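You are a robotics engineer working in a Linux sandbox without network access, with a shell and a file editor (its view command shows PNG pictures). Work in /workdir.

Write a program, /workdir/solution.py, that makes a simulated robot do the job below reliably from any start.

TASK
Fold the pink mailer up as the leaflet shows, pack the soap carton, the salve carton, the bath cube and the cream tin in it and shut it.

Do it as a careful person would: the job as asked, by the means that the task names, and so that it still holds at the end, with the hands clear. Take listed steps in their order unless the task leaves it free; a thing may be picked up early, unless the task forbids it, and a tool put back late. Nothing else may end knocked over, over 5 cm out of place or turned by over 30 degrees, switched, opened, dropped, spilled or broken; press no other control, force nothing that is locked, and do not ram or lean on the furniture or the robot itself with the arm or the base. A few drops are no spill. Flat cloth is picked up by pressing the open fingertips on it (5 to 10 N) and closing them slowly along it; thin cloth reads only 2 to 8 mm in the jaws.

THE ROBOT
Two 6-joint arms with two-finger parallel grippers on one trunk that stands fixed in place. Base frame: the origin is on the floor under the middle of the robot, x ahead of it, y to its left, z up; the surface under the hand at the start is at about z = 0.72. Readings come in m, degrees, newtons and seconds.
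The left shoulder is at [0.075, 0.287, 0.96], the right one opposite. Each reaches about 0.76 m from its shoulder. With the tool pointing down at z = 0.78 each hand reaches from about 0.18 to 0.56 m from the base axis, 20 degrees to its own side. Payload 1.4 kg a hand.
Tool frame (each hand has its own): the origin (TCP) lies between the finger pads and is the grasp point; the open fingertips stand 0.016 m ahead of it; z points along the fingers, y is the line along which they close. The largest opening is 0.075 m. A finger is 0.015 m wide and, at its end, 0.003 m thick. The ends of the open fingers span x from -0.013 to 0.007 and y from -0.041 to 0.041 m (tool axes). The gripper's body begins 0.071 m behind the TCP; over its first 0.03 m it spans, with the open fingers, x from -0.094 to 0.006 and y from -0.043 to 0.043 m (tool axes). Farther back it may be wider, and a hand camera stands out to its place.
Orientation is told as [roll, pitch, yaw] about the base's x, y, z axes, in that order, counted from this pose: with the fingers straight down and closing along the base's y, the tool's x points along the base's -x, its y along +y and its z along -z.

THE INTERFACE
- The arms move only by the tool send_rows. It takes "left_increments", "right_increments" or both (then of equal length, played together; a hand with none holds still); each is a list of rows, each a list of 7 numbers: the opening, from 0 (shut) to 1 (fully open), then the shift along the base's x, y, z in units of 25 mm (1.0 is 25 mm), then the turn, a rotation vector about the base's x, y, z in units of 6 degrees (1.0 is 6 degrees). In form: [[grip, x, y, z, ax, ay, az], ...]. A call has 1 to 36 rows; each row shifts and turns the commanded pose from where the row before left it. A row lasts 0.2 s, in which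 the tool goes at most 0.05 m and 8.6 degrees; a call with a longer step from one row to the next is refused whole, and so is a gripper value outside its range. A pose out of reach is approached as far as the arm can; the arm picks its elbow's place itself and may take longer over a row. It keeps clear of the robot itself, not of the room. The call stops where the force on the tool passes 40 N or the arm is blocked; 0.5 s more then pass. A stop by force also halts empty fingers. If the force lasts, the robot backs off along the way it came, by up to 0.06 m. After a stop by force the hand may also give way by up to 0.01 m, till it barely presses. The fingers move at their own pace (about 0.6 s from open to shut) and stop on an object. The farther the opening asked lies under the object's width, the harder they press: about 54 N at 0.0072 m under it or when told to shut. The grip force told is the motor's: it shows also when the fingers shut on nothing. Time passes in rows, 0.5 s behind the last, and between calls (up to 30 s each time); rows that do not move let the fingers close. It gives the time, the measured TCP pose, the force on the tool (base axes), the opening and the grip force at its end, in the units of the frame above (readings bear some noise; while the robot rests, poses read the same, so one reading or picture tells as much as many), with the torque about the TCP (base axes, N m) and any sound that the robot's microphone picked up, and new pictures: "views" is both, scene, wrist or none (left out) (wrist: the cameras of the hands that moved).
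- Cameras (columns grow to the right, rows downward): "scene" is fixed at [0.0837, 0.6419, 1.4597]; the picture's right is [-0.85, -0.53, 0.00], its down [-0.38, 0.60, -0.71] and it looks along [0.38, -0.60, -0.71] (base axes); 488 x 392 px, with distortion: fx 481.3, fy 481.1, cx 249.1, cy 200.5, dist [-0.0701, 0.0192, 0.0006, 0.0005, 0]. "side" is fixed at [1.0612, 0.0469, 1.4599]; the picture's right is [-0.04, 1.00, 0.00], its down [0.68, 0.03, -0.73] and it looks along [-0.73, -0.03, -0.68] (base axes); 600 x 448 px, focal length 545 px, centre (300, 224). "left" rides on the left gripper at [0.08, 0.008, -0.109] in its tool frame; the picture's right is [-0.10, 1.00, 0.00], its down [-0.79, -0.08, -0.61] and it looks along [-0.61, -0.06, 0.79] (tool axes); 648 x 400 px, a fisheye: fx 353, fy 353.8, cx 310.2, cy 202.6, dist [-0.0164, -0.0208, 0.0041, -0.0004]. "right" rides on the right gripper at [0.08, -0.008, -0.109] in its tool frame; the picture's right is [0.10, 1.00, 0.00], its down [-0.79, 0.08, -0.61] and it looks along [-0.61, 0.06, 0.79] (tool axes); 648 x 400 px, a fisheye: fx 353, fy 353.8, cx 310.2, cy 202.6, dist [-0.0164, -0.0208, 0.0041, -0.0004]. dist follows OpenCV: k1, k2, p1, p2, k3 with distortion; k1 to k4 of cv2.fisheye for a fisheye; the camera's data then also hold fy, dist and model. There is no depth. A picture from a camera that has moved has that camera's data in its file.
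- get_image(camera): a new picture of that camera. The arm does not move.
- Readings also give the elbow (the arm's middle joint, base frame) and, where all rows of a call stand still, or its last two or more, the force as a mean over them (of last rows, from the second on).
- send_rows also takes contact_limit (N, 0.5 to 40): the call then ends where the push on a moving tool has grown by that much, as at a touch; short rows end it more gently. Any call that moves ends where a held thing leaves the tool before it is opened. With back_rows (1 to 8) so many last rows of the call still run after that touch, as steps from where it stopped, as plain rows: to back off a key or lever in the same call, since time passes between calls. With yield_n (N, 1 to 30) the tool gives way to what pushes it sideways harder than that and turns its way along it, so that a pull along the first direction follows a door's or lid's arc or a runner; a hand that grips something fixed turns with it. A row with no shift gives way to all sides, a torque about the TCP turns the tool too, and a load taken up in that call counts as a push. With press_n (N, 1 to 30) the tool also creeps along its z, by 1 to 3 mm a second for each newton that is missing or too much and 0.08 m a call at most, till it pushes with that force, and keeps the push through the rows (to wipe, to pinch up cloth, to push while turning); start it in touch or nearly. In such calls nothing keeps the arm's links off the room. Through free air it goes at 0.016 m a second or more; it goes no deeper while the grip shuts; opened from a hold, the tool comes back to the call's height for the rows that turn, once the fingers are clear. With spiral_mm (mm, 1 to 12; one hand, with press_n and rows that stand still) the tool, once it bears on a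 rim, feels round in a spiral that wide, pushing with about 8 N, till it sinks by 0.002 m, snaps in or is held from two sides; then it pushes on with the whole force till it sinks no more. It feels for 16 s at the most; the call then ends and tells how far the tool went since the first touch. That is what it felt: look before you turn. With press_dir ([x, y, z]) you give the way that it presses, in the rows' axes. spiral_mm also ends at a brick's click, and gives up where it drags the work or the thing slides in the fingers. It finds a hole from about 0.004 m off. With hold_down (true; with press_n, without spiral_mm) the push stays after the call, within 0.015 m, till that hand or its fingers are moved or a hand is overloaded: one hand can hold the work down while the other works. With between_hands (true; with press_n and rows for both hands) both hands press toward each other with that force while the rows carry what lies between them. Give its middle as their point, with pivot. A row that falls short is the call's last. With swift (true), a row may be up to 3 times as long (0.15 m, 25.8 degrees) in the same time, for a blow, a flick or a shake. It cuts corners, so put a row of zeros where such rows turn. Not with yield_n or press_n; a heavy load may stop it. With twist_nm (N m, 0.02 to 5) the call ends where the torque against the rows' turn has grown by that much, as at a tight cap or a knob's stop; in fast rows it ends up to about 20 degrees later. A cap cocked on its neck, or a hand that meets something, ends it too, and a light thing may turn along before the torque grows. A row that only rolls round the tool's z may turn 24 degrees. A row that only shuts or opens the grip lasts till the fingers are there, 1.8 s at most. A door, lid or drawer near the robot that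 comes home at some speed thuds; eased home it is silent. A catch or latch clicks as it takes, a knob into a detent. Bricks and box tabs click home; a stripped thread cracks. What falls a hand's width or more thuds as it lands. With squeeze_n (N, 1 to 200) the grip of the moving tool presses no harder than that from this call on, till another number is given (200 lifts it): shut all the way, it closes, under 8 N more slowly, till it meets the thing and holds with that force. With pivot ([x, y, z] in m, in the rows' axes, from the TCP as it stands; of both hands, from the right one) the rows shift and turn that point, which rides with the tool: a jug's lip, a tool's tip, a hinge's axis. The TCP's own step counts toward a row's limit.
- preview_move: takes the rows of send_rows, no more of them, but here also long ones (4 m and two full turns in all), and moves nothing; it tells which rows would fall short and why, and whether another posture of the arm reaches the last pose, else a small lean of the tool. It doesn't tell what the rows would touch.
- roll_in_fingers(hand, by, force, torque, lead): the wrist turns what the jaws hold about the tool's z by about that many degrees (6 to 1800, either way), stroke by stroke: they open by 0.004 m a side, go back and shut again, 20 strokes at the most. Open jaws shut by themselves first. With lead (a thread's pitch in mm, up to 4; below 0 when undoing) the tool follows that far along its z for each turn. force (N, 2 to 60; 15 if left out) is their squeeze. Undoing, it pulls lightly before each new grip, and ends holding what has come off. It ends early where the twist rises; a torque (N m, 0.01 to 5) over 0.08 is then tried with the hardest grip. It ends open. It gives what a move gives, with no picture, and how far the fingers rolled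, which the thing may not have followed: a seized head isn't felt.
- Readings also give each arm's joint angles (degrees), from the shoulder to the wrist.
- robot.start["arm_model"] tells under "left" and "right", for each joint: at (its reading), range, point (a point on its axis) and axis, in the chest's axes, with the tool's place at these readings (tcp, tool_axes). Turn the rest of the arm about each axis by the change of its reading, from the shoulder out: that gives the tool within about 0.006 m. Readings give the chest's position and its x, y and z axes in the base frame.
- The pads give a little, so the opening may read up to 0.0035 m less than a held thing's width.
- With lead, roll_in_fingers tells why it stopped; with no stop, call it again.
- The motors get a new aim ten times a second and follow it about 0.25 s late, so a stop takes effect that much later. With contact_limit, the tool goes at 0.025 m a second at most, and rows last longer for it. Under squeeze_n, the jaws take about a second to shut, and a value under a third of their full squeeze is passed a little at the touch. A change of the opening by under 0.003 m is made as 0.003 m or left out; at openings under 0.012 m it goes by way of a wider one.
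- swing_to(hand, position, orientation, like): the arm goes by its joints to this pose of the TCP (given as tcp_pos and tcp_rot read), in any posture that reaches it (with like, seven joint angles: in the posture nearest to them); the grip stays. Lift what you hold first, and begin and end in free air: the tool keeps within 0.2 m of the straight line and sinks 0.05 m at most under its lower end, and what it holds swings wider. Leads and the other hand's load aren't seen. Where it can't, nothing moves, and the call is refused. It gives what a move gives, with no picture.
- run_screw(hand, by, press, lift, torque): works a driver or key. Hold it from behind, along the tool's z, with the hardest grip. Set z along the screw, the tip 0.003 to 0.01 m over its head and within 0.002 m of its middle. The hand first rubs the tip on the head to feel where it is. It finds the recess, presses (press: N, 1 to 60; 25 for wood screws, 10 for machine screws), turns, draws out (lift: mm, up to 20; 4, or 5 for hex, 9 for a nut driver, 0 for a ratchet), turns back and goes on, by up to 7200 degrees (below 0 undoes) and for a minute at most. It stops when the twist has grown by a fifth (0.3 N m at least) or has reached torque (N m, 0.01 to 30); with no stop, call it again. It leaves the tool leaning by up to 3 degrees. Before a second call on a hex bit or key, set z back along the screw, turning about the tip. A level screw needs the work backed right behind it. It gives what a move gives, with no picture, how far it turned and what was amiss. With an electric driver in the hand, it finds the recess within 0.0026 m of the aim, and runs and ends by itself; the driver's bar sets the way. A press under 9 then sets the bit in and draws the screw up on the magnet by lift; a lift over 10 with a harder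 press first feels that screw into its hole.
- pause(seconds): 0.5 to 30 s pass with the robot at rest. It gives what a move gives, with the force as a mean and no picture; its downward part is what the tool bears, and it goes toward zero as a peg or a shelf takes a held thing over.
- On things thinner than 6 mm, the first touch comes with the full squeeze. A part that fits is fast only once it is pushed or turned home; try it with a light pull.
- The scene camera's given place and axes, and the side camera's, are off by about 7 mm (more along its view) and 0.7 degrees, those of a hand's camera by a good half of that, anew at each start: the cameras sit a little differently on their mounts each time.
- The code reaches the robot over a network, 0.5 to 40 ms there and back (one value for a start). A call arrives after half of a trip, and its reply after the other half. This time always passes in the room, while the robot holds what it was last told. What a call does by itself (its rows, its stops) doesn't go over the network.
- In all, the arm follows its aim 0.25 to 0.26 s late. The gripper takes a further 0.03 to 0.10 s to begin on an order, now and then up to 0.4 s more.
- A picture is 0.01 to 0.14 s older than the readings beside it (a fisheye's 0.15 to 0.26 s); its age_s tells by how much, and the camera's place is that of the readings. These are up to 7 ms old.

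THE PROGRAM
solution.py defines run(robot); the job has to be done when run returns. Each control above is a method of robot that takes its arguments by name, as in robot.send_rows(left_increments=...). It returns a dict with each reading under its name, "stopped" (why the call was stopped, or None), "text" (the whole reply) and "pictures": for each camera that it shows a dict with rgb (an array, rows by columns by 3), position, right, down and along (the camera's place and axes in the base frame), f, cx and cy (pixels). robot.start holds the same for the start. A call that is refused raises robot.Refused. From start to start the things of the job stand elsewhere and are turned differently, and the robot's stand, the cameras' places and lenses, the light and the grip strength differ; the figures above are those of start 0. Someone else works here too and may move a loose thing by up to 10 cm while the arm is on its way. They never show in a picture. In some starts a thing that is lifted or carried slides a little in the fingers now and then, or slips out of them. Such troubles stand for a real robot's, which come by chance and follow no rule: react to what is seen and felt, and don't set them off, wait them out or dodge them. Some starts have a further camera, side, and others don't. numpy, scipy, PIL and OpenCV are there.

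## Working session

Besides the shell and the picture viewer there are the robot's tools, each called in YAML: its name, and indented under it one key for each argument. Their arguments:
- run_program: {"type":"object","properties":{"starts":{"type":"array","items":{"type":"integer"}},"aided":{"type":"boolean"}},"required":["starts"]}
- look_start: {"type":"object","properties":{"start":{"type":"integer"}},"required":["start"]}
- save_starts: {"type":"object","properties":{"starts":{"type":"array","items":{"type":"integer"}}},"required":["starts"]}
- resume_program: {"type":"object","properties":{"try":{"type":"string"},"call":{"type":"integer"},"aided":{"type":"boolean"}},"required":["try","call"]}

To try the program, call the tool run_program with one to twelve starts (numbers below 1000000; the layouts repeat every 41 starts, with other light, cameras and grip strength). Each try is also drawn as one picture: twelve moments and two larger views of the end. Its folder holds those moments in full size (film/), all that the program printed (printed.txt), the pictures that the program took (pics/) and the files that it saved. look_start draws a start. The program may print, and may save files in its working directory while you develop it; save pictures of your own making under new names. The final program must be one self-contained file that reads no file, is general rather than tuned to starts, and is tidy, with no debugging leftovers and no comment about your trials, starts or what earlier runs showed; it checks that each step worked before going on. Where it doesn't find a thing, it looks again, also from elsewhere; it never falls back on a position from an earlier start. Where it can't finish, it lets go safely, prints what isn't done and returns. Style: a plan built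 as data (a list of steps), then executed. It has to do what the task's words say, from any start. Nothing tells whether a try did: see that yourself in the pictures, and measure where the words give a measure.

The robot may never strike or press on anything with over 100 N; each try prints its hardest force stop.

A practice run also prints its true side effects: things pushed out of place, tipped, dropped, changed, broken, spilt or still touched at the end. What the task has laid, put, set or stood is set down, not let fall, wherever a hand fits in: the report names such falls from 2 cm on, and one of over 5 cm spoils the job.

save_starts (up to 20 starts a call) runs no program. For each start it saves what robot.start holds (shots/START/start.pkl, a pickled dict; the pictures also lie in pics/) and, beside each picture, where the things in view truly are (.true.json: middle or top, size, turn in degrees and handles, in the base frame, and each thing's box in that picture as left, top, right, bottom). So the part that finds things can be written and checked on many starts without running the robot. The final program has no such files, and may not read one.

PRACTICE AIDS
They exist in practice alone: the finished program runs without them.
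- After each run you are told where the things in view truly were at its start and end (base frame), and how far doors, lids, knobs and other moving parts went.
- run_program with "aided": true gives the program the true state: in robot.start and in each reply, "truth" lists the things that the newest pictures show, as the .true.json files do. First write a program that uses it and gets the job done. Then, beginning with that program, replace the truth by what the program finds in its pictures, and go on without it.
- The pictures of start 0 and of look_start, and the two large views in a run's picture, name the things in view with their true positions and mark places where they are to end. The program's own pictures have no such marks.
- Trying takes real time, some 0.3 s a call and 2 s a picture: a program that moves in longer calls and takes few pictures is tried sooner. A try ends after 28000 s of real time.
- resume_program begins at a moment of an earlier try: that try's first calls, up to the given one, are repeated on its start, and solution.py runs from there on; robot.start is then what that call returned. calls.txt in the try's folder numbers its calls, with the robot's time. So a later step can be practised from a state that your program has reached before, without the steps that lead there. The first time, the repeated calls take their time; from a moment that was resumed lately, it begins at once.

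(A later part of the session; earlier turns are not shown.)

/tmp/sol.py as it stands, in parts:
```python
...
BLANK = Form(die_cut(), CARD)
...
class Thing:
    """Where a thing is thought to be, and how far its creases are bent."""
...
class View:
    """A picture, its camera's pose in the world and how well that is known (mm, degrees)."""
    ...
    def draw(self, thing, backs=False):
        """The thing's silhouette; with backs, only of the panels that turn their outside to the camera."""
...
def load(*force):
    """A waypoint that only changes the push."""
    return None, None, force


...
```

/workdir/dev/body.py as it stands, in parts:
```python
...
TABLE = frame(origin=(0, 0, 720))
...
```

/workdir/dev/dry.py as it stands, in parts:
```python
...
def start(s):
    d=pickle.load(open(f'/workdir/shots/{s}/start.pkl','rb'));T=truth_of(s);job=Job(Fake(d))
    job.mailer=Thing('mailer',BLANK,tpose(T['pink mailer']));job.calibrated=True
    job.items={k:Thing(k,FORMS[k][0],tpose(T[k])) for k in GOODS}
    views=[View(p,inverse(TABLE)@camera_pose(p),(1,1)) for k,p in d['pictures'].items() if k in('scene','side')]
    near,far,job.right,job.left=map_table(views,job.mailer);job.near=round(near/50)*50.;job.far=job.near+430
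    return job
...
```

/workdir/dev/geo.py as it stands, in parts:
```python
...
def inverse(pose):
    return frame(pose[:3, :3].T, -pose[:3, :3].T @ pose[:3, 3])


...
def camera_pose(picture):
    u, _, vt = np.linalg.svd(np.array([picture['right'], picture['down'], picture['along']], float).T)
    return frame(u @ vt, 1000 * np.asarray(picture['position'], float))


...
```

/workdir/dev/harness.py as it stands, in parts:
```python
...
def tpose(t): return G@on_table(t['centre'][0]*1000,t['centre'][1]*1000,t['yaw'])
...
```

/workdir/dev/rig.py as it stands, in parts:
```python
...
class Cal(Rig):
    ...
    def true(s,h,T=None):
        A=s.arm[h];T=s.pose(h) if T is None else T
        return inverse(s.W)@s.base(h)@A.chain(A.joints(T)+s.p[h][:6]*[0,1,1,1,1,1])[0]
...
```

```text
truly, at the start (base frame, m): pink mailer middle [0.352, 0.014, 0.721], turned -128.0 degrees; soap carton middle [0.289, 0.289, 0.73], turned -107.0 degrees; pink mailer inside top [0.355, 0.012, 0.723], turned -128.0 degrees; salve carton middle [0.328, -0.306, 0.73], turned -106.0 degrees; bath cube middle [0.409, 0.355, 0.731], turned -76.0 degrees; cream tin middle [0.417, -0.26, 0.729], turned -75.0 degrees; pink mailer left front ear middle [0.362, 0.158, 0.721], turned to -0.0 degrees (shut 90.0, open 0.0); pink mailer right back ear middle [0.343, -0.129, 0.721], turned to 0.0 degrees (shut 90.0, open 0.0); pink mailer right lid wing middle [0.415, -0.173, 0.721], turned to 0.0 degrees (shut 90.0, open 0.0); pink mailer left outer wall middle [0.431, 0.115, 0.721], turned to -0.0 degrees (shut 90.0, open 0.0); pink mailer left wall top middle [0.451, 0.14, 0.721], turned to 0.0 degrees (shut 90.0, open 0.0); pink mailer left inner wall middle [0.471, 0.165, 0.721], turned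 to 0.0 degrees (shut 90.0, open 0.0); pink mailer front wall middle [0.287, 0.066, 0.721], turned to 0.0 degrees (shut 90.0, open 0.0); pink mailer right wall top middle [0.253, -0.111, 0.721], turned to 0.0 degrees (shut 90.0, open 0.0); pink mailer right outer wall middle [0.273, -0.086, 0.721], turned to -0.0 degrees (shut 90.0, open 0.0); pink mailer right inner wall middle [0.233, -0.136, 0.721], turned to 0.0 degrees (shut 90.0, open 0.0)
truly, at the end (base frame, m): pink mailer middle [0.352, 0.014, 0.721], turned -128.0 degrees; soap carton middle [0.23, 0.232, 0.73], turned -107.0 degrees; pink mailer inside top [0.355, 0.012, 0.723], turned -128.0 degrees; salve carton middle [0.328, -0.306, 0.73], turned -106.0 degrees; bath cube middle [0.409, 0.355, 0.731], turned -76.0 degrees; cream tin middle [0.417, -0.26, 0.729], turned -75.0 degrees; pink mailer left front ear middle [0.362, 0.158, 0.721], turned to -0.0 degrees (shut 90.0, open 0.0); pink mailer left inner wall middle [0.471, 0.165, 0.721], turned to 0.0 degrees (shut 90.0, open 0.0); pink mailer left wall top middle [0.451, 0.14, 0.721], turned to 0.0 degrees (shut 90.0, open 0.0); pink mailer right inner wall middle [0.233, -0.136, 0.721], turned to 0.0 degrees (shut 90.0, open 0.0); pink mailer left outer wall middle [0.431, 0.115, 0.721], turned to -0.0 degrees (shut 90.0, open 0.0); pink mailer right wall top middle [0.253, -0.111, 0.721], turned to 0.0 degrees (shut 90.0, open 0.0); pink mailer right back ear middle [0.343, -0.129, 0.721], turned to 0.0 degrees (shut 90.0, open 0.0); pink mailer right outer wall middle [0.273, -0.086, 0.721], turned to -0.0 degrees (shut 90.0, open 0.0); pink mailer right lid wing middle [0.415, -0.173, 0.721], turned to 0.0 degrees (shut 90.0, open 0.0);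 pink mailer front wall middle [0.287, 0.066, 0.721], turned to 0.0 degrees (shut 90.0, open 0.0)
truly, parts that move: pink mailer left front ear turns from 90 (shut) to 0 (open) degrees: -0 at the start, -0 to -0 on the way, -0 at the end; pink mailer right back ear turns from 90 (shut) to 0 (open) degrees: 0 at the start, 0 to 0 on the way, 0 at the end; pink mailer right lid wing turns from 90 (shut) to 0 (open) degrees: 0 at the start, 0 to 0 on the way, 0 at the end; pink mailer left outer wall turns from 90 (shut) to 0 (open) degrees: -0 at the start, -0 to -0 on the way, -0 at the end; pink mailer left wall top turns from 90 (shut) to 0 (open) degrees: 0 at the start, 0 to 0 on the way, 0 at the end; pink mailer left inner wall turns from 90 (shut) to 0 (open) degrees: 0 at the start, 0 to 0 on the way, 0 at the end; pink mailer front wall turns from 90 (shut) to 0 (open) degrees: 0 at the start, 0 to 0 on the way, 0 at the end; pink mailer right wall top turns from 90 (shut) to 0 (open) degrees: 0 at the start, 0 to 0 on the way, 0 at the end
raise the back wall: the soap carton cannot be taken where it lies
raise the back wall: the left hand cannot reach [256. 233.  63.]
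raise the back wall: the left hand cannot reach [258. 230.  69.]
raise the back wall: the left hand cannot reach [259. 235.  64.]
Stopped: could not raise the back wall. Not done: raise the back wall, raise the front wall, fold the left ears in, fold the right ears in, lift the end of the left side, lift the end of the right side, fold the right side wall, fold the left side wall, pack the soap carton, pack the salve carton, pack the bath cube, pack the cream tin, shut the lid.

start 43: the program ran to its end; ended at 1105 s after 591 calls; force stops 0; side effects: none; picture: runs/133_start43/film.png
truly, at the start (base frame, m): pink mailer middle [0.351, -0.02, 0.721], turned -103.0 degrees; soap carton middle [0.295, 0.247, 0.73], turned -81.0 degrees; pink mailer inside top [0.355, -0.02, 0.723], turned -103.0 degrees; salve carton middle [0.32, -0.34, 0.73], turned -90.0 degrees; bath cube middle [0.399, 0.29, 0.731], turned -84.0 degrees; cream tin middle [0.435, -0.328, 0.729], turned -97.0 degrees; pink mailer right wall top middle [0.316, -0.176, 0.721], turned to 0.0 degrees (shut 90.0, open 0.0); pink mailer right inner wall middle [0.309, -0.207, 0.721], turned to 0.0 degrees (shut 90.0, open 0.0); pink mailer right outer wall middle [0.323, -0.144, 0.721], turned to -0.0 degrees (shut 90.0, open 0.0); pink mailer right back ear middle [0.405, -0.153, 0.721], turned to 0.0 degrees (shut 90.0, open 0.0); pink mailer right front ear middle [0.245, -0.117, 0.721], turned to -0.0 degrees (shut 90.0, open 0.0); pink mailer front wall middle [0.27, -0.001, 0.721], turned to 0.0 degrees (shut 90.0, open 0.0); pink mailer left front ear middle [0.298, 0.114, 0.721], turned to -0.0 degrees (shut 90.0, open 0.0); pink mailer right lid wing middle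 [0.488, -0.161, 0.721], turned to 0.0 degrees (shut 90.0, open 0.0); pink mailer left outer wall middle [0.379, 0.105, 0.721], turned to -0.0 degrees (shut 90.0, open 0.0); pink mailer back wall middle [0.432, -0.038, 0.721], turned to -0.0 degrees (shut 90.0, open 0.0)
truly, at the end (base frame, m): pink mailer left wall top middle [0.394, 0.094, 0.779], turned to 93.8 degrees (shut 90.0, open 0.0); pink mailer right wall top middle [0.38, -0.095, 0.78], turned to 86.2 degrees (shut 90.0, open 0.0); pink mailer left outer wall middle [0.394, 0.098, 0.751], turned to 89.5 degrees (shut 90.0, open 0.0); pink mailer right outer wall middle [0.379, -0.099, 0.751], turned to 89.5 degrees (shut 90.0, open 0.0); pink mailer left inner wall middle [0.394, 0.091, 0.751], turned to 85.5 degrees (shut 90.0, open 0.0); pink mailer left lid wing middle [0.394, 0.081, 0.757], turned to 103.2 degrees (shut 90.0, open 0.0); pink mailer right inner wall middle [0.38, -0.092, 0.751], turned to 93.1 degrees (shut 90.0, open 0.0); pink mailer lid middle [0.387, -0.001, 0.777], turned to 91.2 degrees (shut 90.0, open 0.0); pink mailer front wall middle [0.333, 0.004, 0.75], turned to 89.1 degrees (shut 90.0, open 0.0); pink mailer back wall middle [0.44, -0.005, 0.751], turned to 91.3 degrees (shut 90.0, open 0.0); mailer leaflet middle [0.77, -0.03, 0.853], turned -90.0 degrees
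truly, parts that move: pink mailer right wall top turns from 90 (shut) to 0 (open) degrees: 0 at the start, -0.5 to 96.8 on the way, 86.2 at the end; pink mailer right inner wall turns from 90 (shut) to 0 (open) degrees: 0 at the start, 0 to 112.1 on the way, 93.1 at the end; pink mailer right outer wall turns from 90 (shut) to 0 (open) degrees: -0 at the start, -0.1 to 90.4 on the way, 89.5 at the end; pink mailer right back ear turns from 90 (shut) to 0 (open) degrees: 0 at the start, -28.9 to 156.1 on the way, 89.5 at the end; pink mailer right front ear turns from 90 (shut) to 0 (open) degrees: -0 at the start, -9.9 to 163 on the way, 89.5 at the end; pink mailer front wall turns from 90 (shut) to 0 (open) degrees: 0 at the start, 0 to 146.6 on the way, 89.1 at the end; pink mailer left front ear turns from 90 (shut) to 0 (open) degrees: -0 at the start, -35.4 to 158 on the way, 89.5 at the end; pink mailer right lid wing turns from 90 (shut) to 0 (open) degrees: 0 at the start, -2.9 to 172 on the way, 103.2 at the end

start 45: the program ran to its end; ended at 1151 s after 615 calls; force stops 0; side effects: none; picture: runs/133_start45/film.png
truly, at the start (base frame, m): pink mailer middle [0.45, 0.028, 0.721], turned -94.0 degrees; soap carton middle [0.372, 0.35, 0.73], turned -73.0 degrees; pink mailer inside top [0.454, 0.028, 0.723], turned -94.0 degrees; salve carton middle [0.362, -0.332, 0.73], turned -71.0 degrees; bath cube middle [0.449, 0.34, 0.731], turned -96.0 degrees; cream tin middle [0.438, -0.304, 0.729], turned -70.0 degrees; pink mailer left front ear middle [0.376, 0.152, 0.721], turned to -0.0 degrees (shut 90.0, open 0.0); pink mailer front wall middle [0.367, 0.034, 0.721], turned to 0.0 degrees (shut 90.0, open 0.0);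 pink mailer right front ear middle [0.36, -0.085, 0.721], turned to -0.0 degrees (shut 90.0, open 0.0); pink mailer left outer wall middle [0.458, 0.155, 0.721], turned to -0.0 degrees (shut 90.0, open 0.0); pink mailer left wall top middle [0.461, 0.188, 0.721], turned to 0.0 degrees (shut 90.0, open 0.0); pink mailer left inner wall middle [0.463, 0.219, 0.721], turned to 0.0 degrees (shut 90.0, open 0.0); pink mailer right outer wall middle [0.441, -0.099, 0.721], turned to -0.0 degrees (shut 90.0, open 0.0); pink mailer right wall top middle [0.439, -0.131, 0.721], turned to 0.0 degrees (shut 90.0, open 0.0); pink mailer right inner wall middle [0.437, -0.163, 0.721], turned to 0.0 degrees (shut 90.0, open 0.0); pink mailer left back ear middle [0.539, 0.141, 0.721], turned to 0.0 degrees (shut 90.0, open 0.0)
truly, at the end (base frame, m): pink mailer left wall top middle [0.416, 0.075, 0.779], turned to 93.8 degrees (shut 90.0, open 0.0); pink mailer right wall top middle [0.409, -0.115, 0.779], turned to 93.1 degrees (shut 90.0, open 0.0); pink mailer left outer wall middle [0.416, 0.078, 0.751], turned to 89.5 degrees (shut 90.0, open 0.0); pink mailer left inner wall middle [0.415, 0.071, 0.751], turned to 85.5 degrees (shut 90.0, open 0.0); pink mailer left lid wing middle [0.416, 0.062, 0.757], turned to 103.3 degrees (shut 90.0, open 0.0); pink mailer right outer wall middle [0.408, -0.119, 0.751], turned to 89.5 degrees (shut 90.0, open 0.0); pink mailer right inner wall middle [0.409, -0.112, 0.751], turned to 86.2 degrees (shut 90.0, open 0.0); pink mailer right lid wing middle [0.41, -0.102, 0.757], turned to 103.2 degrees (shut 90.0, open 0.0); pink mailer lid middle [0.412, -0.02, 0.777], turned to 91.3 degrees (shut 90.0, open 0.0); pink mailer front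 wall middle [0.358, -0.018, 0.75], turned to 89.2 degrees (shut 90.0, open 0.0)
truly, parts that move: pink mailer left front ear turns from 90 (shut) to 0 (open) degrees: -0 at the start, -35 to 161 on the way, 89.5 at the end; pink mailer front wall turns from 90 (shut) to 0 (open) degrees: 0 at the start, 0 to 148.4 on the way, 89.2 at the end; pink mailer right front ear turns from 90 (shut) to 0 (open) degrees: -0 at the start, -12.6 to 161.7 on the way, 89.5 at the end; pink mailer left outer wall turns from 90 (shut) to 0 (open) degrees: -0 at the start, -0 to 90.4 on the way, 89.5 at the end; pink mailer left wall top turns from 90 (shut) to 0 (open) degrees: 0 at the start, -0.5 to 101.6 on the way, 93.8 at the end; pink mailer left inner wall turns from 90 (shut) to 0 (open) degrees: 0 at the start, 0 to 105.3 on the way, 85.5 at the end; pink mailer right outer wall turns from 90 (shut) to 0 (open) degrees: -0 at the start, -0 to 90.4 on the way, 89.5 at the end; pink mailer right wall top turns from 90 (shut) to 0 (open) degrees: 0 at the start, -0.4 to 101.5 on the way, 93.1 at the end

start 48: the program ran to its end; ended at 1218 s after 654 calls; force stops 0; side effects: none; picture: runs/133_start48/film.png
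truly, at the start (base frame, m): pink mailer middle [0.474, 0.115, 0.721], turned -64.0 degrees; soap carton middle [0.397, 0.42, 0.73], turned -113.0 degrees; pink mailer inside top [0.478, 0.117, 0.723], turned -64.0 degrees; salve carton middle [0.392, -0.218, 0.73], turned -79.0 degrees; bath cube middle [0.515, 0.434, 0.731], turned -96.0 degrees; cream tin middle [0.526, -0.19, 0.729], turned -105.0 degrees; pink mailer front wall middle [0.399, 0.079, 0.721], turned to 0.0 degrees (shut 90.0, open 0.0); pink mailer right front ear middle [0.452, -0.027, 0.721], turned to -0.0 degrees (shut 90.0, open 0.0); pink mailer left inner wall middle [0.391, 0.288, 0.721], turned to 0.0 degrees (shut 90.0, open 0.0); pink mailer left front ear middle [0.349, 0.187, 0.721], turned to -0.0 degrees (shut 90.0, open 0.0); pink mailer right outer wall middle [0.529, 0.0, 0.721], turned to -0.0 degrees (shut 90.0, open 0.0); pink mailer right wall top middle [0.543, -0.029, 0.721], turned to 0.0 degrees (shut 90.0, open 0.0); pink mailer left wall top middle [0.405, 0.259, 0.721], turned to 0.0 degrees (shut 90.0, open 0.0); pink mailer right inner wall middle [0.557, -0.058, 0.721], turned to 0.0 degrees (shut 90.0, open 0.0); pink mailer left outer wall middle [0.419, 0.23, 0.721], turned to -0.0 degrees (shut 90.0, open 0.0); pink mailer right back ear middle [0.599, 0.043, 0.721], turned to 0.0 degrees (shut 90.0, open 0.0)
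truly, at the end (base frame, m): pink mailer left wall top middle [0.415, 0.064, 0.779], turned to 93.7 degrees (shut 90.0, open 0.0); pink mailer right wall top middle [0.409, -0.126, 0.779], turned to 93.0 degrees (shut 90.0, open 0.0); pink mailer right outer wall middle [0.409, -0.13, 0.751], turned to 89.5 degrees (shut 90.0, open 0.0); pink mailer left outer wall middle [0.415, 0.067, 0.751], turned to 89.5 degrees (shut 90.0, open 0.0); pink mailer right inner wall middle [0.409, -0.123, 0.751], turned to 86.3 degrees (shut 90.0, open 0.0); pink mailer left inner wall middle [0.415, 0.06, 0.751], turned to 85.6 degrees (shut 90.0, open 0.0); pink mailer right lid wing middle [0.41, -0.113, 0.756], turned to 103.2 degrees (shut 90.0, open 0.0); pink mailer lid middle [0.412, -0.031, 0.777], turned to 91.3 degrees (shut 90.0, open 0.0); pink mailer back wall middle [0.465, -0.033, 0.751], turned to 91.2 degrees (shut 90.0, open 0.0); pink mailer front wall middle [0.357, -0.03, 0.75], turned to 89.2 degrees (shut 90.0, open 0.0)
truly, parts that move: pink mailer front wall turns from 90 (shut) to 0 (open) degrees: 0 at the start, 0 to 148.5 on the way, 89.2 at the end; pink mailer right front ear turns from 90 (shut) to 0 (open) degrees: -0 at the start, -12.5 to 160.1 on the way, 89.5 at the end; pink mailer left inner wall turns from 90 (shut) to 0 (open) degrees: 0 at the start, 0 to 106.4 on the way, 85.6 at the end; pink mailer left front ear turns from 90 (shut) to 0 (open) degrees: -0 at the start, -35.4 to 158.7 on the way, 89.5 at the end; pink mailer right outer wall turns from 90 (shut) to 0 (open) degrees: -0 at the start, -0.2 to 90.4 on the way, 89.5 at the end; pink mailer right wall top turns from 90 (shut) to 0 (open) degrees: 0 at the start, -0.5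 to 105.7 on the way, 93 at the end; pink mailer left wall top turns from 90 (shut) to 0 (open) degrees: 0 at the start, -0.5 to 99.3 on the way, 93.7 at the end; pink mailer right inner wall turns from 90 (shut) to 0 (open) degrees: 0 at the start, 0 to 105.9 on the way, 86.3 at the end
fold the left ears in: the salve carton is not where it was seen

start 50: the program ran to its end; ended at 521 s after 309 calls; force stops 0; side effects: none; picture: runs/133_start50/film.png
truly, at the start (base frame, m): pink mailer middle [0.476, 0.05, 0.721], turned -71.0 degrees; soap carton middle [0.402, 0.414, 0.73], turned -78.0 degrees; pink mailer inside top [0.48, 0.052, 0.723], turned -71.0 degrees; salve carton middle [0.422, -0.249, 0.73], turned -111.0 degrees; bath cube middle [0.515, 0.401, 0.731], turned -109.0 degrees; cream tin middle [0.53, -0.235, 0.729], turned -97.0 degrees; pink mailer left front ear middle [0.36, 0.135, 0.721], turned to -0.0 degrees (shut 90.0, open 0.0); pink mailer right front ear middle [0.439, -0.089, 0.721], turned to -0.0 degrees (shut 90.0, open 0.0); pink mailer left inner wall middle [0.412, 0.231, 0.721], turned to 0.0 degrees (shut 90.0, open 0.0); pink mailer left wall top middle [0.423, 0.201, 0.721], turned to 0.0 degrees (shut 90.0, open 0.0); pink mailer left outer wall middle [0.434, 0.17, 0.721], turned to -0.0 degrees (shut 90.0, open 0.0); pink mailer front wall middle [0.398, 0.023, 0.721], turned to 0.0 degrees (shut 90.0, open 0.0); pink mailer left back ear middle [0.514, 0.189, 0.721], turned to 0.0 degrees (shut 90.0, open 0.0); pink mailer right outer wall middle [0.519, -0.07, 0.721], turned to -0.0 degrees (shut 90.0, open 0.0); pink mailer right wall top middle [0.529, -0.101, 0.721], turned to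 0.0 degrees (shut 90.0, open 0.0); pink mailer right inner wall middle [0.54, -0.131, 0.721], turned to 0.0 degrees (shut 90.0, open 0.0)
truly, at the end (base frame, m): pink mailer middle [0.476, 0.05, 0.721], turned -71.0 degrees; soap carton middle [0.402, 0.414, 0.73], turned -78.0 degrees; pink mailer inside top [0.48, 0.052, 0.723], turned -71.0 degrees; salve carton middle [0.422, -0.249, 0.73], turned -111.0 degrees; bath cube middle [0.515, 0.401, 0.731], turned -109.0 degrees; cream tin middle [0.53, -0.235, 0.729], turned -97.0 degrees; pink mailer left inner wall middle [0.412, 0.231, 0.721], turned to 0.0 degrees (shut 90.0, open 0.0); pink mailer left wall top middle [0.423, 0.201, 0.721], turned to 0.0 degrees (shut 90.0, open 0.0); pink mailer left back ear middle [0.514, 0.189, 0.721], turned to 0.0 degrees (shut 90.0, open 0.0); pink mailer left outer wall middle [0.434, 0.17, 0.721], turned to -0.0 degrees (shut 90.0, open 0.0); pink mailer right front ear middle [0.439, -0.089, 0.721], turned to -0.0 degrees (shut 90.0, open 0.0); pink mailer left lid wing middle [0.596, 0.207, 0.721], turned to 0.0 degrees (shut 90.0, open 0.0); pink mailer left front ear middle [0.36, 0.135, 0.721], turned to -0.0 degrees (shut 90.0, open 0.0); pink mailer right inner wall middle [0.54, -0.131, 0.721], turned to 0.0 degrees (shut 90.0, open 0.0); pink mailer right wall top middle [0.529, -0.101, 0.721], turned to 0.0 degrees (shut 90.0, open 0.0); pink mailer right outer wall middle [0.519, -0.07, 0.721], turned to -0.0 degrees (shut 90.0, open 0.0)
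truly, parts that move: pink mailer left front ear turns from 90 (shut) to 0 (open) degrees: -0 at the start, -0 to -0 on the way, -0 at the end; pink mailer right front ear turns from 90 (shut) to 0 (open) degrees: -0 at the start, -0 to -0 on the way, -0 at the end; pink mailer left inner wall turns from 90 (shut) to 0 (open) degrees: 0 at the start, 0 to 0 on the way, 0 at the end; pink mailer left wall top turns from 90 (shut) to 0 (open) degrees: 0 at the start, 0 to 0 on the way, 0 at the end; pink mailer left outer wall turns from 90 (shut) to 0 (open) degrees: -0 at the start, -0 to -0 on the way, -0 at the end; pink mailer front wall turns from 90 (shut) to 0 (open) degrees: 0 at the start, 0 to 0 on the way, 0 at the end; pink mailer left back ear turns from 90 (shut) to 0 (open) degrees: 0 at the start, 0 to 0 on the way, 0 at the end; pink mailer right outer wall turns from 90 (shut) to 0 (open) degrees: -0 at the start, -0 to -0 on the way, -0 at the end
look round: the blank is not seen well
look round: the blank is not seen well
look round: the blank is not seen well
look round: the blank is not seen well
Stopped: could not find the mailer and the goods. Not done: anything.

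start 53: the program ran to its end; ended at 1172 s after 638 calls; force stops 0; side effects: none; picture: runs/133_start53/film.png
truly, at the start (base frame, m): pink mailer middle [0.452, -0.045, 0.721], turned -134.0 degrees; soap carton middle [0.397, 0.222, 0.73], turned -66.0 degrees; pink mailer inside top [0.455, -0.048, 0.723], turned -134.0 degrees; salve carton middle [0.431, -0.346, 0.73], turned -79.0 degrees; bath cube middle [0.496, 0.255, 0.731], turned -84.0 degrees; cream tin middle [0.515, -0.387, 0.729], turned -104.0 degrees; pink mailer front wall middle [0.392, 0.012, 0.721], turned to 0.0 degrees (shut 90.0, open 0.0); pink mailer right inner wall middle [0.319, -0.184, 0.721], turned to 0.0 degrees (shut 90.0, open 0.0); pink mailer right wall top middle [0.341, -0.161, 0.721], turned to 0.0 degrees (shut 90.0, open 0.0); pink mailer right outer wall middle [0.363, -0.137, 0.721], turned to -0.0 degrees (shut 90.0, open 0.0); pink mailer right back ear middle [0.429, -0.187, 0.721], turned to 0.0 degrees (shut 90.0, open 0.0); pink mailer left front ear middle [0.475, 0.097, 0.721], turned to -0.0 degrees (shut 90.0, open 0.0); pink mailer right front ear middle [0.311, -0.074, 0.721], turned to -0.0 degrees (shut 90.0, open 0.0); pink mailer right lid wing middle [0.496, -0.238, 0.721], turned to 0.0 degrees (shut 90.0, open 0.0); pink mailer left outer wall middle [0.54, 0.047, 0.721], turned to -0.0 degrees (shut 90.0, open 0.0); pink mailer back wall middle [0.512, -0.103, 0.721], turned to -0.0 degrees (shut 90.0, open 0.0)
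truly, at the end (base frame, m): pink mailer right wall top middle [0.398, -0.11, 0.779], turned to 94.1 degrees (shut 90.0, open 0.0); pink mailer left wall top middle [0.418, 0.079, 0.779], turned to 93.7 degrees (shut 90.0, open 0.0); pink mailer right outer wall middle [0.397, -0.113, 0.751], turned to 89.6 degrees (shut 90.0, open 0.0); pink mailer left outer wall middle [0.419, 0.083, 0.751], turned to 89.5 degrees (shut 90.0, open 0.0); pink mailer right inner wall middle [0.398, -0.106, 0.751], turned to 85.6 degrees (shut 90.0, open 0.0); pink mailer right lid wing middle [0.4, -0.097, 0.757], turned to 103.2 degrees (shut 90.0, open 0.0); pink mailer left inner wall middle [0.418, 0.076, 0.751], turned to 85.6 degrees (shut 90.0, open 0.0); pink mailer left lid wing middle [0.418, 0.066, 0.757], turned to 103.3 degrees (shut 90.0, open 0.0); pink mailer lid middle [0.408, -0.015, 0.777], turned to 91.5 degrees (shut 90.0, open 0.0); pink mailer front wall middle [0.354, -0.009, 0.75], turned to 89.4 degrees (shut 90.0, open 0.0); pink mailer back wall middle [0.461, -0.021, 0.751], turned to 91.0 degrees (shut 90.0, open 0.0)
truly, parts that move: pink mailer front wall turns from 90 (shut) to 0 (open) degrees: 0 at the start, 0 to 148 on the way, 89.4 at the end; pink mailer right inner wall turns from 90 (shut) to 0 (open) degrees: 0 at the start, 0 to 103.9 on the way, 85.6 at the end; pink mailer right wall top turns from 90 (shut) to 0 (open) degrees: 0 at the start, -0.5 to 108.2 on the way, 94.1 at the end; pink mailer right outer wall turns from 90 (shut) to 0 (open) degrees: -0 at the start, -0.1 to 90.5 on the way, 89.6 at the end; pink mailer right back ear turns from 90 (shut) to 0 (open) degrees: 0 at the start, -28.9 to 159.3 on the way, 89.5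 at the end; pink mailer left front ear turns from 90 (shut) to 0 (open) degrees: -0 at the start, -35.1 to 159.8 on the way, 89.5 at the end; pink mailer right front ear turns from 90 (shut) to 0 (open) degrees: -0 at the start, -12.4 to 162.1 on the way, 89.5 at the end; pink mailer right lid wing turns from 90 (shut) to 0 (open) degrees: 0 at the start, 0 to 172 on the way, 103.2 at the end
shut the lid: a move was stopped: out of reach
```

```bash
cd /workdir/runs; ls 133_start50/pics | head -8; ls 133_start50/pics | wc -l; cd 133_start50/pics; python3 - <<'EOF'
import glob,cv2,numpy as np
F=sorted(glob.glob('*.png'))[:30]
ims=[]
for f in F[:20]:
    im=cv2.resize(cv2.imread(f),(324,200));cv2.putText(im,f,(2,12),0,0.45,(0,255,255),1);ims.append(im)
cv2.imwrite('/tmp/m.png',np.vstack([np.hstack(ims[i:i+4]) for i in range(0,20,4)]))
EOF
```

```text
000_left.json
000_left.png
000_right.json
000_right.png
000_scene.json
000_scene.png
000_side.json
000_side.png
340
```

View /tmp/m.png

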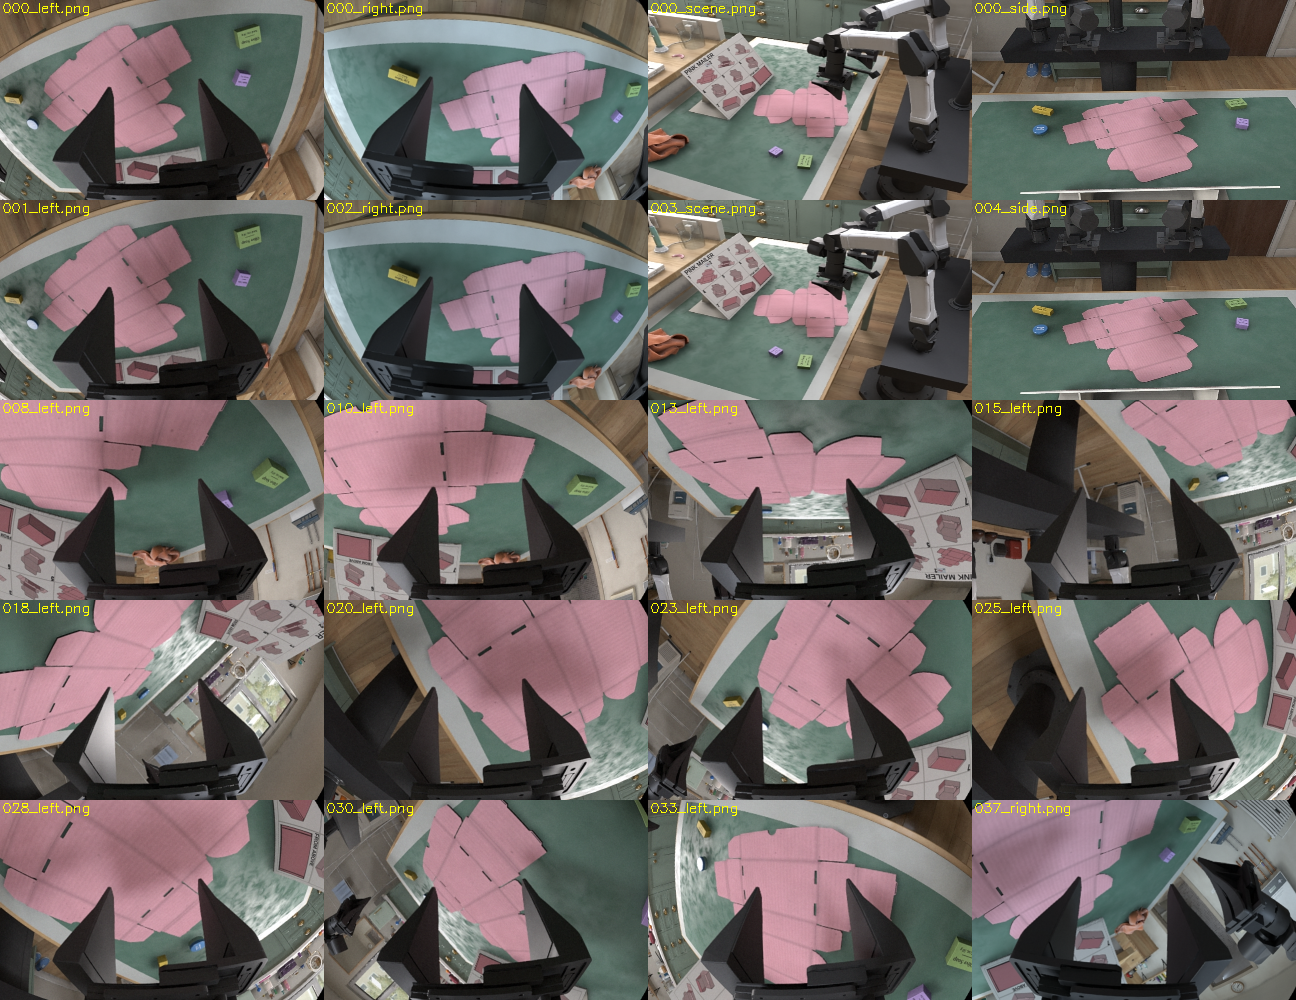

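save_starts:
  starts: [50,41,48,900,901,902,903,904,905,906,907,908,909,910,911,912,913,914,915,916]

```text
shots/50: start.pkl, pics/000_scene.true.json, pics/000_right.true.json, pics/000_left.true.json, pics/000_side.true.json
shots/41: start.pkl, pics/000_scene.true.json, pics/000_right.true.json, pics/000_left.true.json, pics/000_side.true.json
shots/48: start.pkl, pics/000_scene.true.json, pics/000_right.true.json, pics/000_left.true.json, pics/000_side.true.json
shots/900: start.pkl, pics/000_scene.true.json, pics/000_right.true.json, pics/000_left.true.json, pics/000_side.true.json
shots/901: start.pkl, pics/000_scene.true.json, pics/000_right.true.json, pics/000_left.true.json, pics/000_side.true.json
shots/902: start.pkl, pics/000_scene.true.json, pics/000_right.true.json, pics/000_left.true.json, pics/000_side.true.json
shots/903: start.pkl, pics/000_scene.true.json, pics/000_right.true.json, pics/000_left.true.json, pics/000_side.true.json
shots/904: start.pkl, pics/000_scene.true.json, pics/000_right.true.json, pics/000_left.true.json, pics/000_side.true.json
shots/905: start.pkl, pics/000_scene.true.json, pics/000_right.true.json, pics/000_left.true.json, pics/000_side.true.json
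shots/906: start.pkl, pics/000_scene.true.json, pics/000_right.true.json, pics/000_left.true.json, pics/000_side.true.json
shots/907: start.pkl, pics/000_scene.true.json, pics/000_right.true.json, pics/000_left.true.json, pics/000_side.true.json
shots/908: start.pkl, pics/000_scene.true.json, pics/000_right.true.json, pics/000_left.true.json, pics/000_side.true.json
shots/909: start.pkl, pics/000_scene.true.json, pics/000_right.true.json, pics/000_left.true.json, pics/000_side.true.json
shots/910: start.pkl, pics/000_scene.true.json, pics/000_right.true.json, pics/000_left.true.json, pics/000_side.true.json
shots/911: start.pkl, pics/000_scene.true.json, pics/000_right.true.json, pics/000_left.true.json, pics/000_side.true.json
shots/912: start.pkl, pics/000_scene.true.json, pics/000_right.true.json, pics/000_left.true.json, pics/000_side.true.json
shots/913: start.pkl, pics/000_scene.true.json, pics/000_right.true.json, pics/000_left.true.json, pics/000_side.true.json
shots/914: start.pkl, pics/000_scene.true.json, pics/000_right.true.json, pics/000_left.true.json, pics/000_side.true.json
shots/915: start.pkl, pics/000_scene.true.json, pics/000_right.true.json, pics/000_left.true.json, pics/000_side.true.json
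shots/916: start.pkl, pics/000_scene.true.json, pics/000_right.true.json, pics/000_left.true.json, pics/000_side.true.json
```

save_starts:
  starts: [917,918,919,920,921,922,923,924,925,926,927,928,929,930,931,932,933,934,935,936]

```text
shots/917: start.pkl, pics/000_scene.true.json, pics/000_right.true.json, pics/000_left.true.json, pics/000_side.true.json
shots/918: start.pkl, pics/000_scene.true.json, pics/000_right.true.json, pics/000_left.true.json, pics/000_side.true.json
shots/919: start.pkl, pics/000_scene.true.json, pics/000_right.true.json, pics/000_left.true.json, pics/000_side.true.json
shots/920: start.pkl, pics/000_scene.true.json, pics/000_right.true.json, pics/000_left.true.json, pics/000_side.true.json
shots/921: start.pkl, pics/000_scene.true.json, pics/000_right.true.json, pics/000_left.true.json, pics/000_side.true.json
shots/922: start.pkl, pics/000_scene.true.json, pics/000_right.true.json, pics/000_left.true.json, pics/000_side.true.json
shots/923: start.pkl, pics/000_scene.true.json, pics/000_right.true.json, pics/000_left.true.json, pics/000_side.true.json
shots/924: start.pkl, pics/000_scene.true.json, pics/000_right.true.json, pics/000_left.true.json, pics/000_side.true.json
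shots/925: start.pkl, pics/000_scene.true.json, pics/000_right.true.json, pics/000_left.true.json, pics/000_side.true.json
shots/926: start.pkl, pics/000_scene.true.json, pics/000_right.true.json, pics/000_left.true.json, pics/000_side.true.json
shots/927: start.pkl, pics/000_scene.true.json, pics/000_right.true.json, pics/000_left.true.json, pics/000_side.true.json
shots/928: start.pkl, pics/000_scene.true.json, pics/000_right.true.json, pics/000_left.true.json, pics/000_side.true.json
shots/929: start.pkl, pics/000_scene.true.json, pics/000_right.true.json, pics/000_left.true.json, pics/000_side.true.json
shots/930: start.pkl, pics/000_scene.true.json, pics/000_right.true.json, pics/000_left.true.json, pics/000_side.true.json
shots/931: start.pkl, pics/000_scene.true.json, pics/000_right.true.json, pics/000_left.true.json, pics/000_side.true.json
shots/932: start.pkl, pics/000_scene.true.json, pics/000_right.true.json, pics/000_left.true.json, pics/000_side.true.json
shots/933: start.pkl, pics/000_scene.true.json, pics/000_right.true.json, pics/000_left.true.json, pics/000_side.true.json
shots/934: start.pkl, pics/000_scene.true.json, pics/000_right.true.json, pics/000_left.true.json, pics/000_side.true.json
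shots/935: start.pkl, pics/000_scene.true.json, pics/000_right.true.json, pics/000_left.true.json, pics/000_side.true.json
shots/936: start.pkl, pics/000_scene.true.json, pics/000_right.true.json, pics/000_left.true.json, pics/000_side.true.json
```

```bash
cd /workdir/dev; cat > cast.py <<'EOF'
from an import *
import json
def truth_of(s):
    T={}
    for f in glob.glob(f'/workdir/shots/{s}/pics/*.true.json'):
        for t in json.load(open(f))['things']: T[t['name']]=t
    return T
STARTS=sorted(int(p.split('/')[-1]) for p in glob.glob('/workdir/shots/*'))
def start_of(s): return pickle.load(open(f'/workdir/shots/{s}/start.pkl','rb'))
EOF
cat > /tmp/t.py <<'EOF'
from cast import *
np.set_printoptions(precision=3)
rows=[]
for s in STARTS:
    d=start_of(s);T=truth_of(s);M=Thing('mailer',BLANK,tpose(T['pink mailer']))
    for k,p in d['pictures'].items():
        v=View(p,inverse(TABLE)@camera_pose(p),(1,1))
        soft=cv2.GaussianBlur(v.rgb,(0,0),0.8);logs=np.log(soft+6);light=soft.max(-1);r,b=logs[...,0]-logs[...,1],logs[...,2]-logs[...,1]
        D=v.draw(M);ins=(cv2.erode(D,np.ones((15,15)))>0)&(light>90)&(r>0.1)
        ring=(cv2.dilate(D,np.ones((81,81)))>0)&(cv2.dilate(D,np.ones((21,21)))==0)&(light>60)&(r<-0.03)
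        if ins.sum()>200: rows.append((s,k,np.median(r[ins]),np.median(b[ins]),np.median(light[ins]),np.median(r[ring]),np.median(b[ring]),np.median(light[ring]),v.masks['mailer'][ins].mean(),v.masks['mat'][ring].mean()))
pickle.dump(rows,open('/tmp/cast.pkl','wb'))
for k in ('left','right','scene','side'):
    A=np.array([r[2:] for r in rows if r[1]==k]);print(k,len(A));print(np.percentile(A,[0,5,50,95,100],axis=0));print(' diff',np.percentile(A[:,:2]-A[:,3:5],[0,5,50,95,100],axis=0).T)
for r in rows:
    if r[8]<0.97 or r[9]<0.85: print(r[0],r[1],np.array(r[2:]))
EOF
python3 - < /tmp/t.py
```

```text
left 80
[[  0.17   -0.097 163.555  -0.237  -0.283  85.202   0.962   0.561]
 [  0.249  -0.058 182.204  -0.209  -0.236  90.807   0.989   0.874]
 [  0.322  -0.012 221.165  -0.16   -0.182 110.908   0.999   0.976]
 [  0.372   0.041 254.379  -0.103  -0.135 151.603   1.      0.998]
 [  0.395   0.076 254.629  -0.075  -0.084 167.781   1.      1.   ]]
 diff [[0.286 0.369 0.486 0.511 0.525]
 [0.125 0.162 0.173 0.182 0.186]]
right 80
[[  0.166  -0.066 166.855  -0.298  -0.248  74.972   0.007   0.016]
 [  0.229  -0.052 186.458  -0.216  -0.234  94.639   0.991   0.951]
 [  0.315  -0.011 218.382  -0.176  -0.189 111.163   0.999   0.979]
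 [  0.366   0.034 254.168  -0.123  -0.142 140.13    1.      0.996]
 [  0.382   0.126 254.677  -0.102  -0.037 153.857   1.      0.997]]
 diff [[0.34  0.434 0.497 0.514 0.522]
 [0.163 0.17  0.179 0.186 0.188]]
scene 80
[[  0.209  -0.082 148.425  -0.29   -0.272  77.164   0.898   0.826]
 [  0.267  -0.059 187.249  -0.21   -0.238  91.973   0.994   0.884]
 [  0.323  -0.015 221.09   -0.152  -0.183 116.15    1.      0.947]
 [  0.363   0.033 253.958  -0.1    -0.132 144.909   1.      0.983]
 [  0.38    0.073 254.439  -0.074  -0.076 170.932   1.      0.992]]
 diff [[0.332 0.395 0.48  0.519 0.526]
 [0.141 0.148 0.173 0.186 0.191]]
side 80
[[  0.236  -0.064 176.087  -0.243  -0.25   85.415   0.912   0.81 ]
 [  0.269  -0.046 187.666  -0.225  -0.224  92.527   0.995   0.911]
 [  0.318  -0.013 225.499  -0.161  -0.187 112.884   1.      0.959]
 [  0.364   0.032 253.508  -0.108  -0.129 144.89    1.      0.988]
 [  0.394   0.078 253.836  -0.081  -0.093 155.461   1.      0.998]]
 diff [[0.37  0.419 0.489 0.519 0.527]
 [0.14  0.15  0.175 0.189 0.194]]
4 side [  0.348  -0.024 213.352  -0.13   -0.193 101.045   0.912   0.95 ]
19 left [  0.368  -0.058 212.446  -0.103  -0.226 111.78    0.996   0.85 ]
21 left [  0.17    0.042 254.481  -0.141  -0.084 167.781   1.      0.561]
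50 scene [  0.296   0.073 218.581  -0.152  -0.076 130.643   1.      0.842]
50 right [  0.201   0.126 196.138  -0.298  -0.037 123.432   0.007   0.016]
903 left [  0.355  -0.05  232.767  -0.103  -0.215 125.518   0.995   0.842]
903 side [  0.343  -0.062 240.548  -0.081  -0.202 133.443   0.95    0.912]
908 side [  0.325   0.031 236.509  -0.123  -0.112 130.09    1.      0.81 ]
918 scene [  0.209   0.047 210.2    -0.29   -0.124 137.401   1.      0.826]
920 left [  0.253  -0.015 253.004  -0.192  -0.188 155.262   0.962   0.994]
925 right [  0.216   0.053 247.633  -0.255  -0.117 137.236   0.999   0.751]
928 scene [  0.358  -0.01  181.68   -0.132  -0.172 116.088   0.898   0.929]
```

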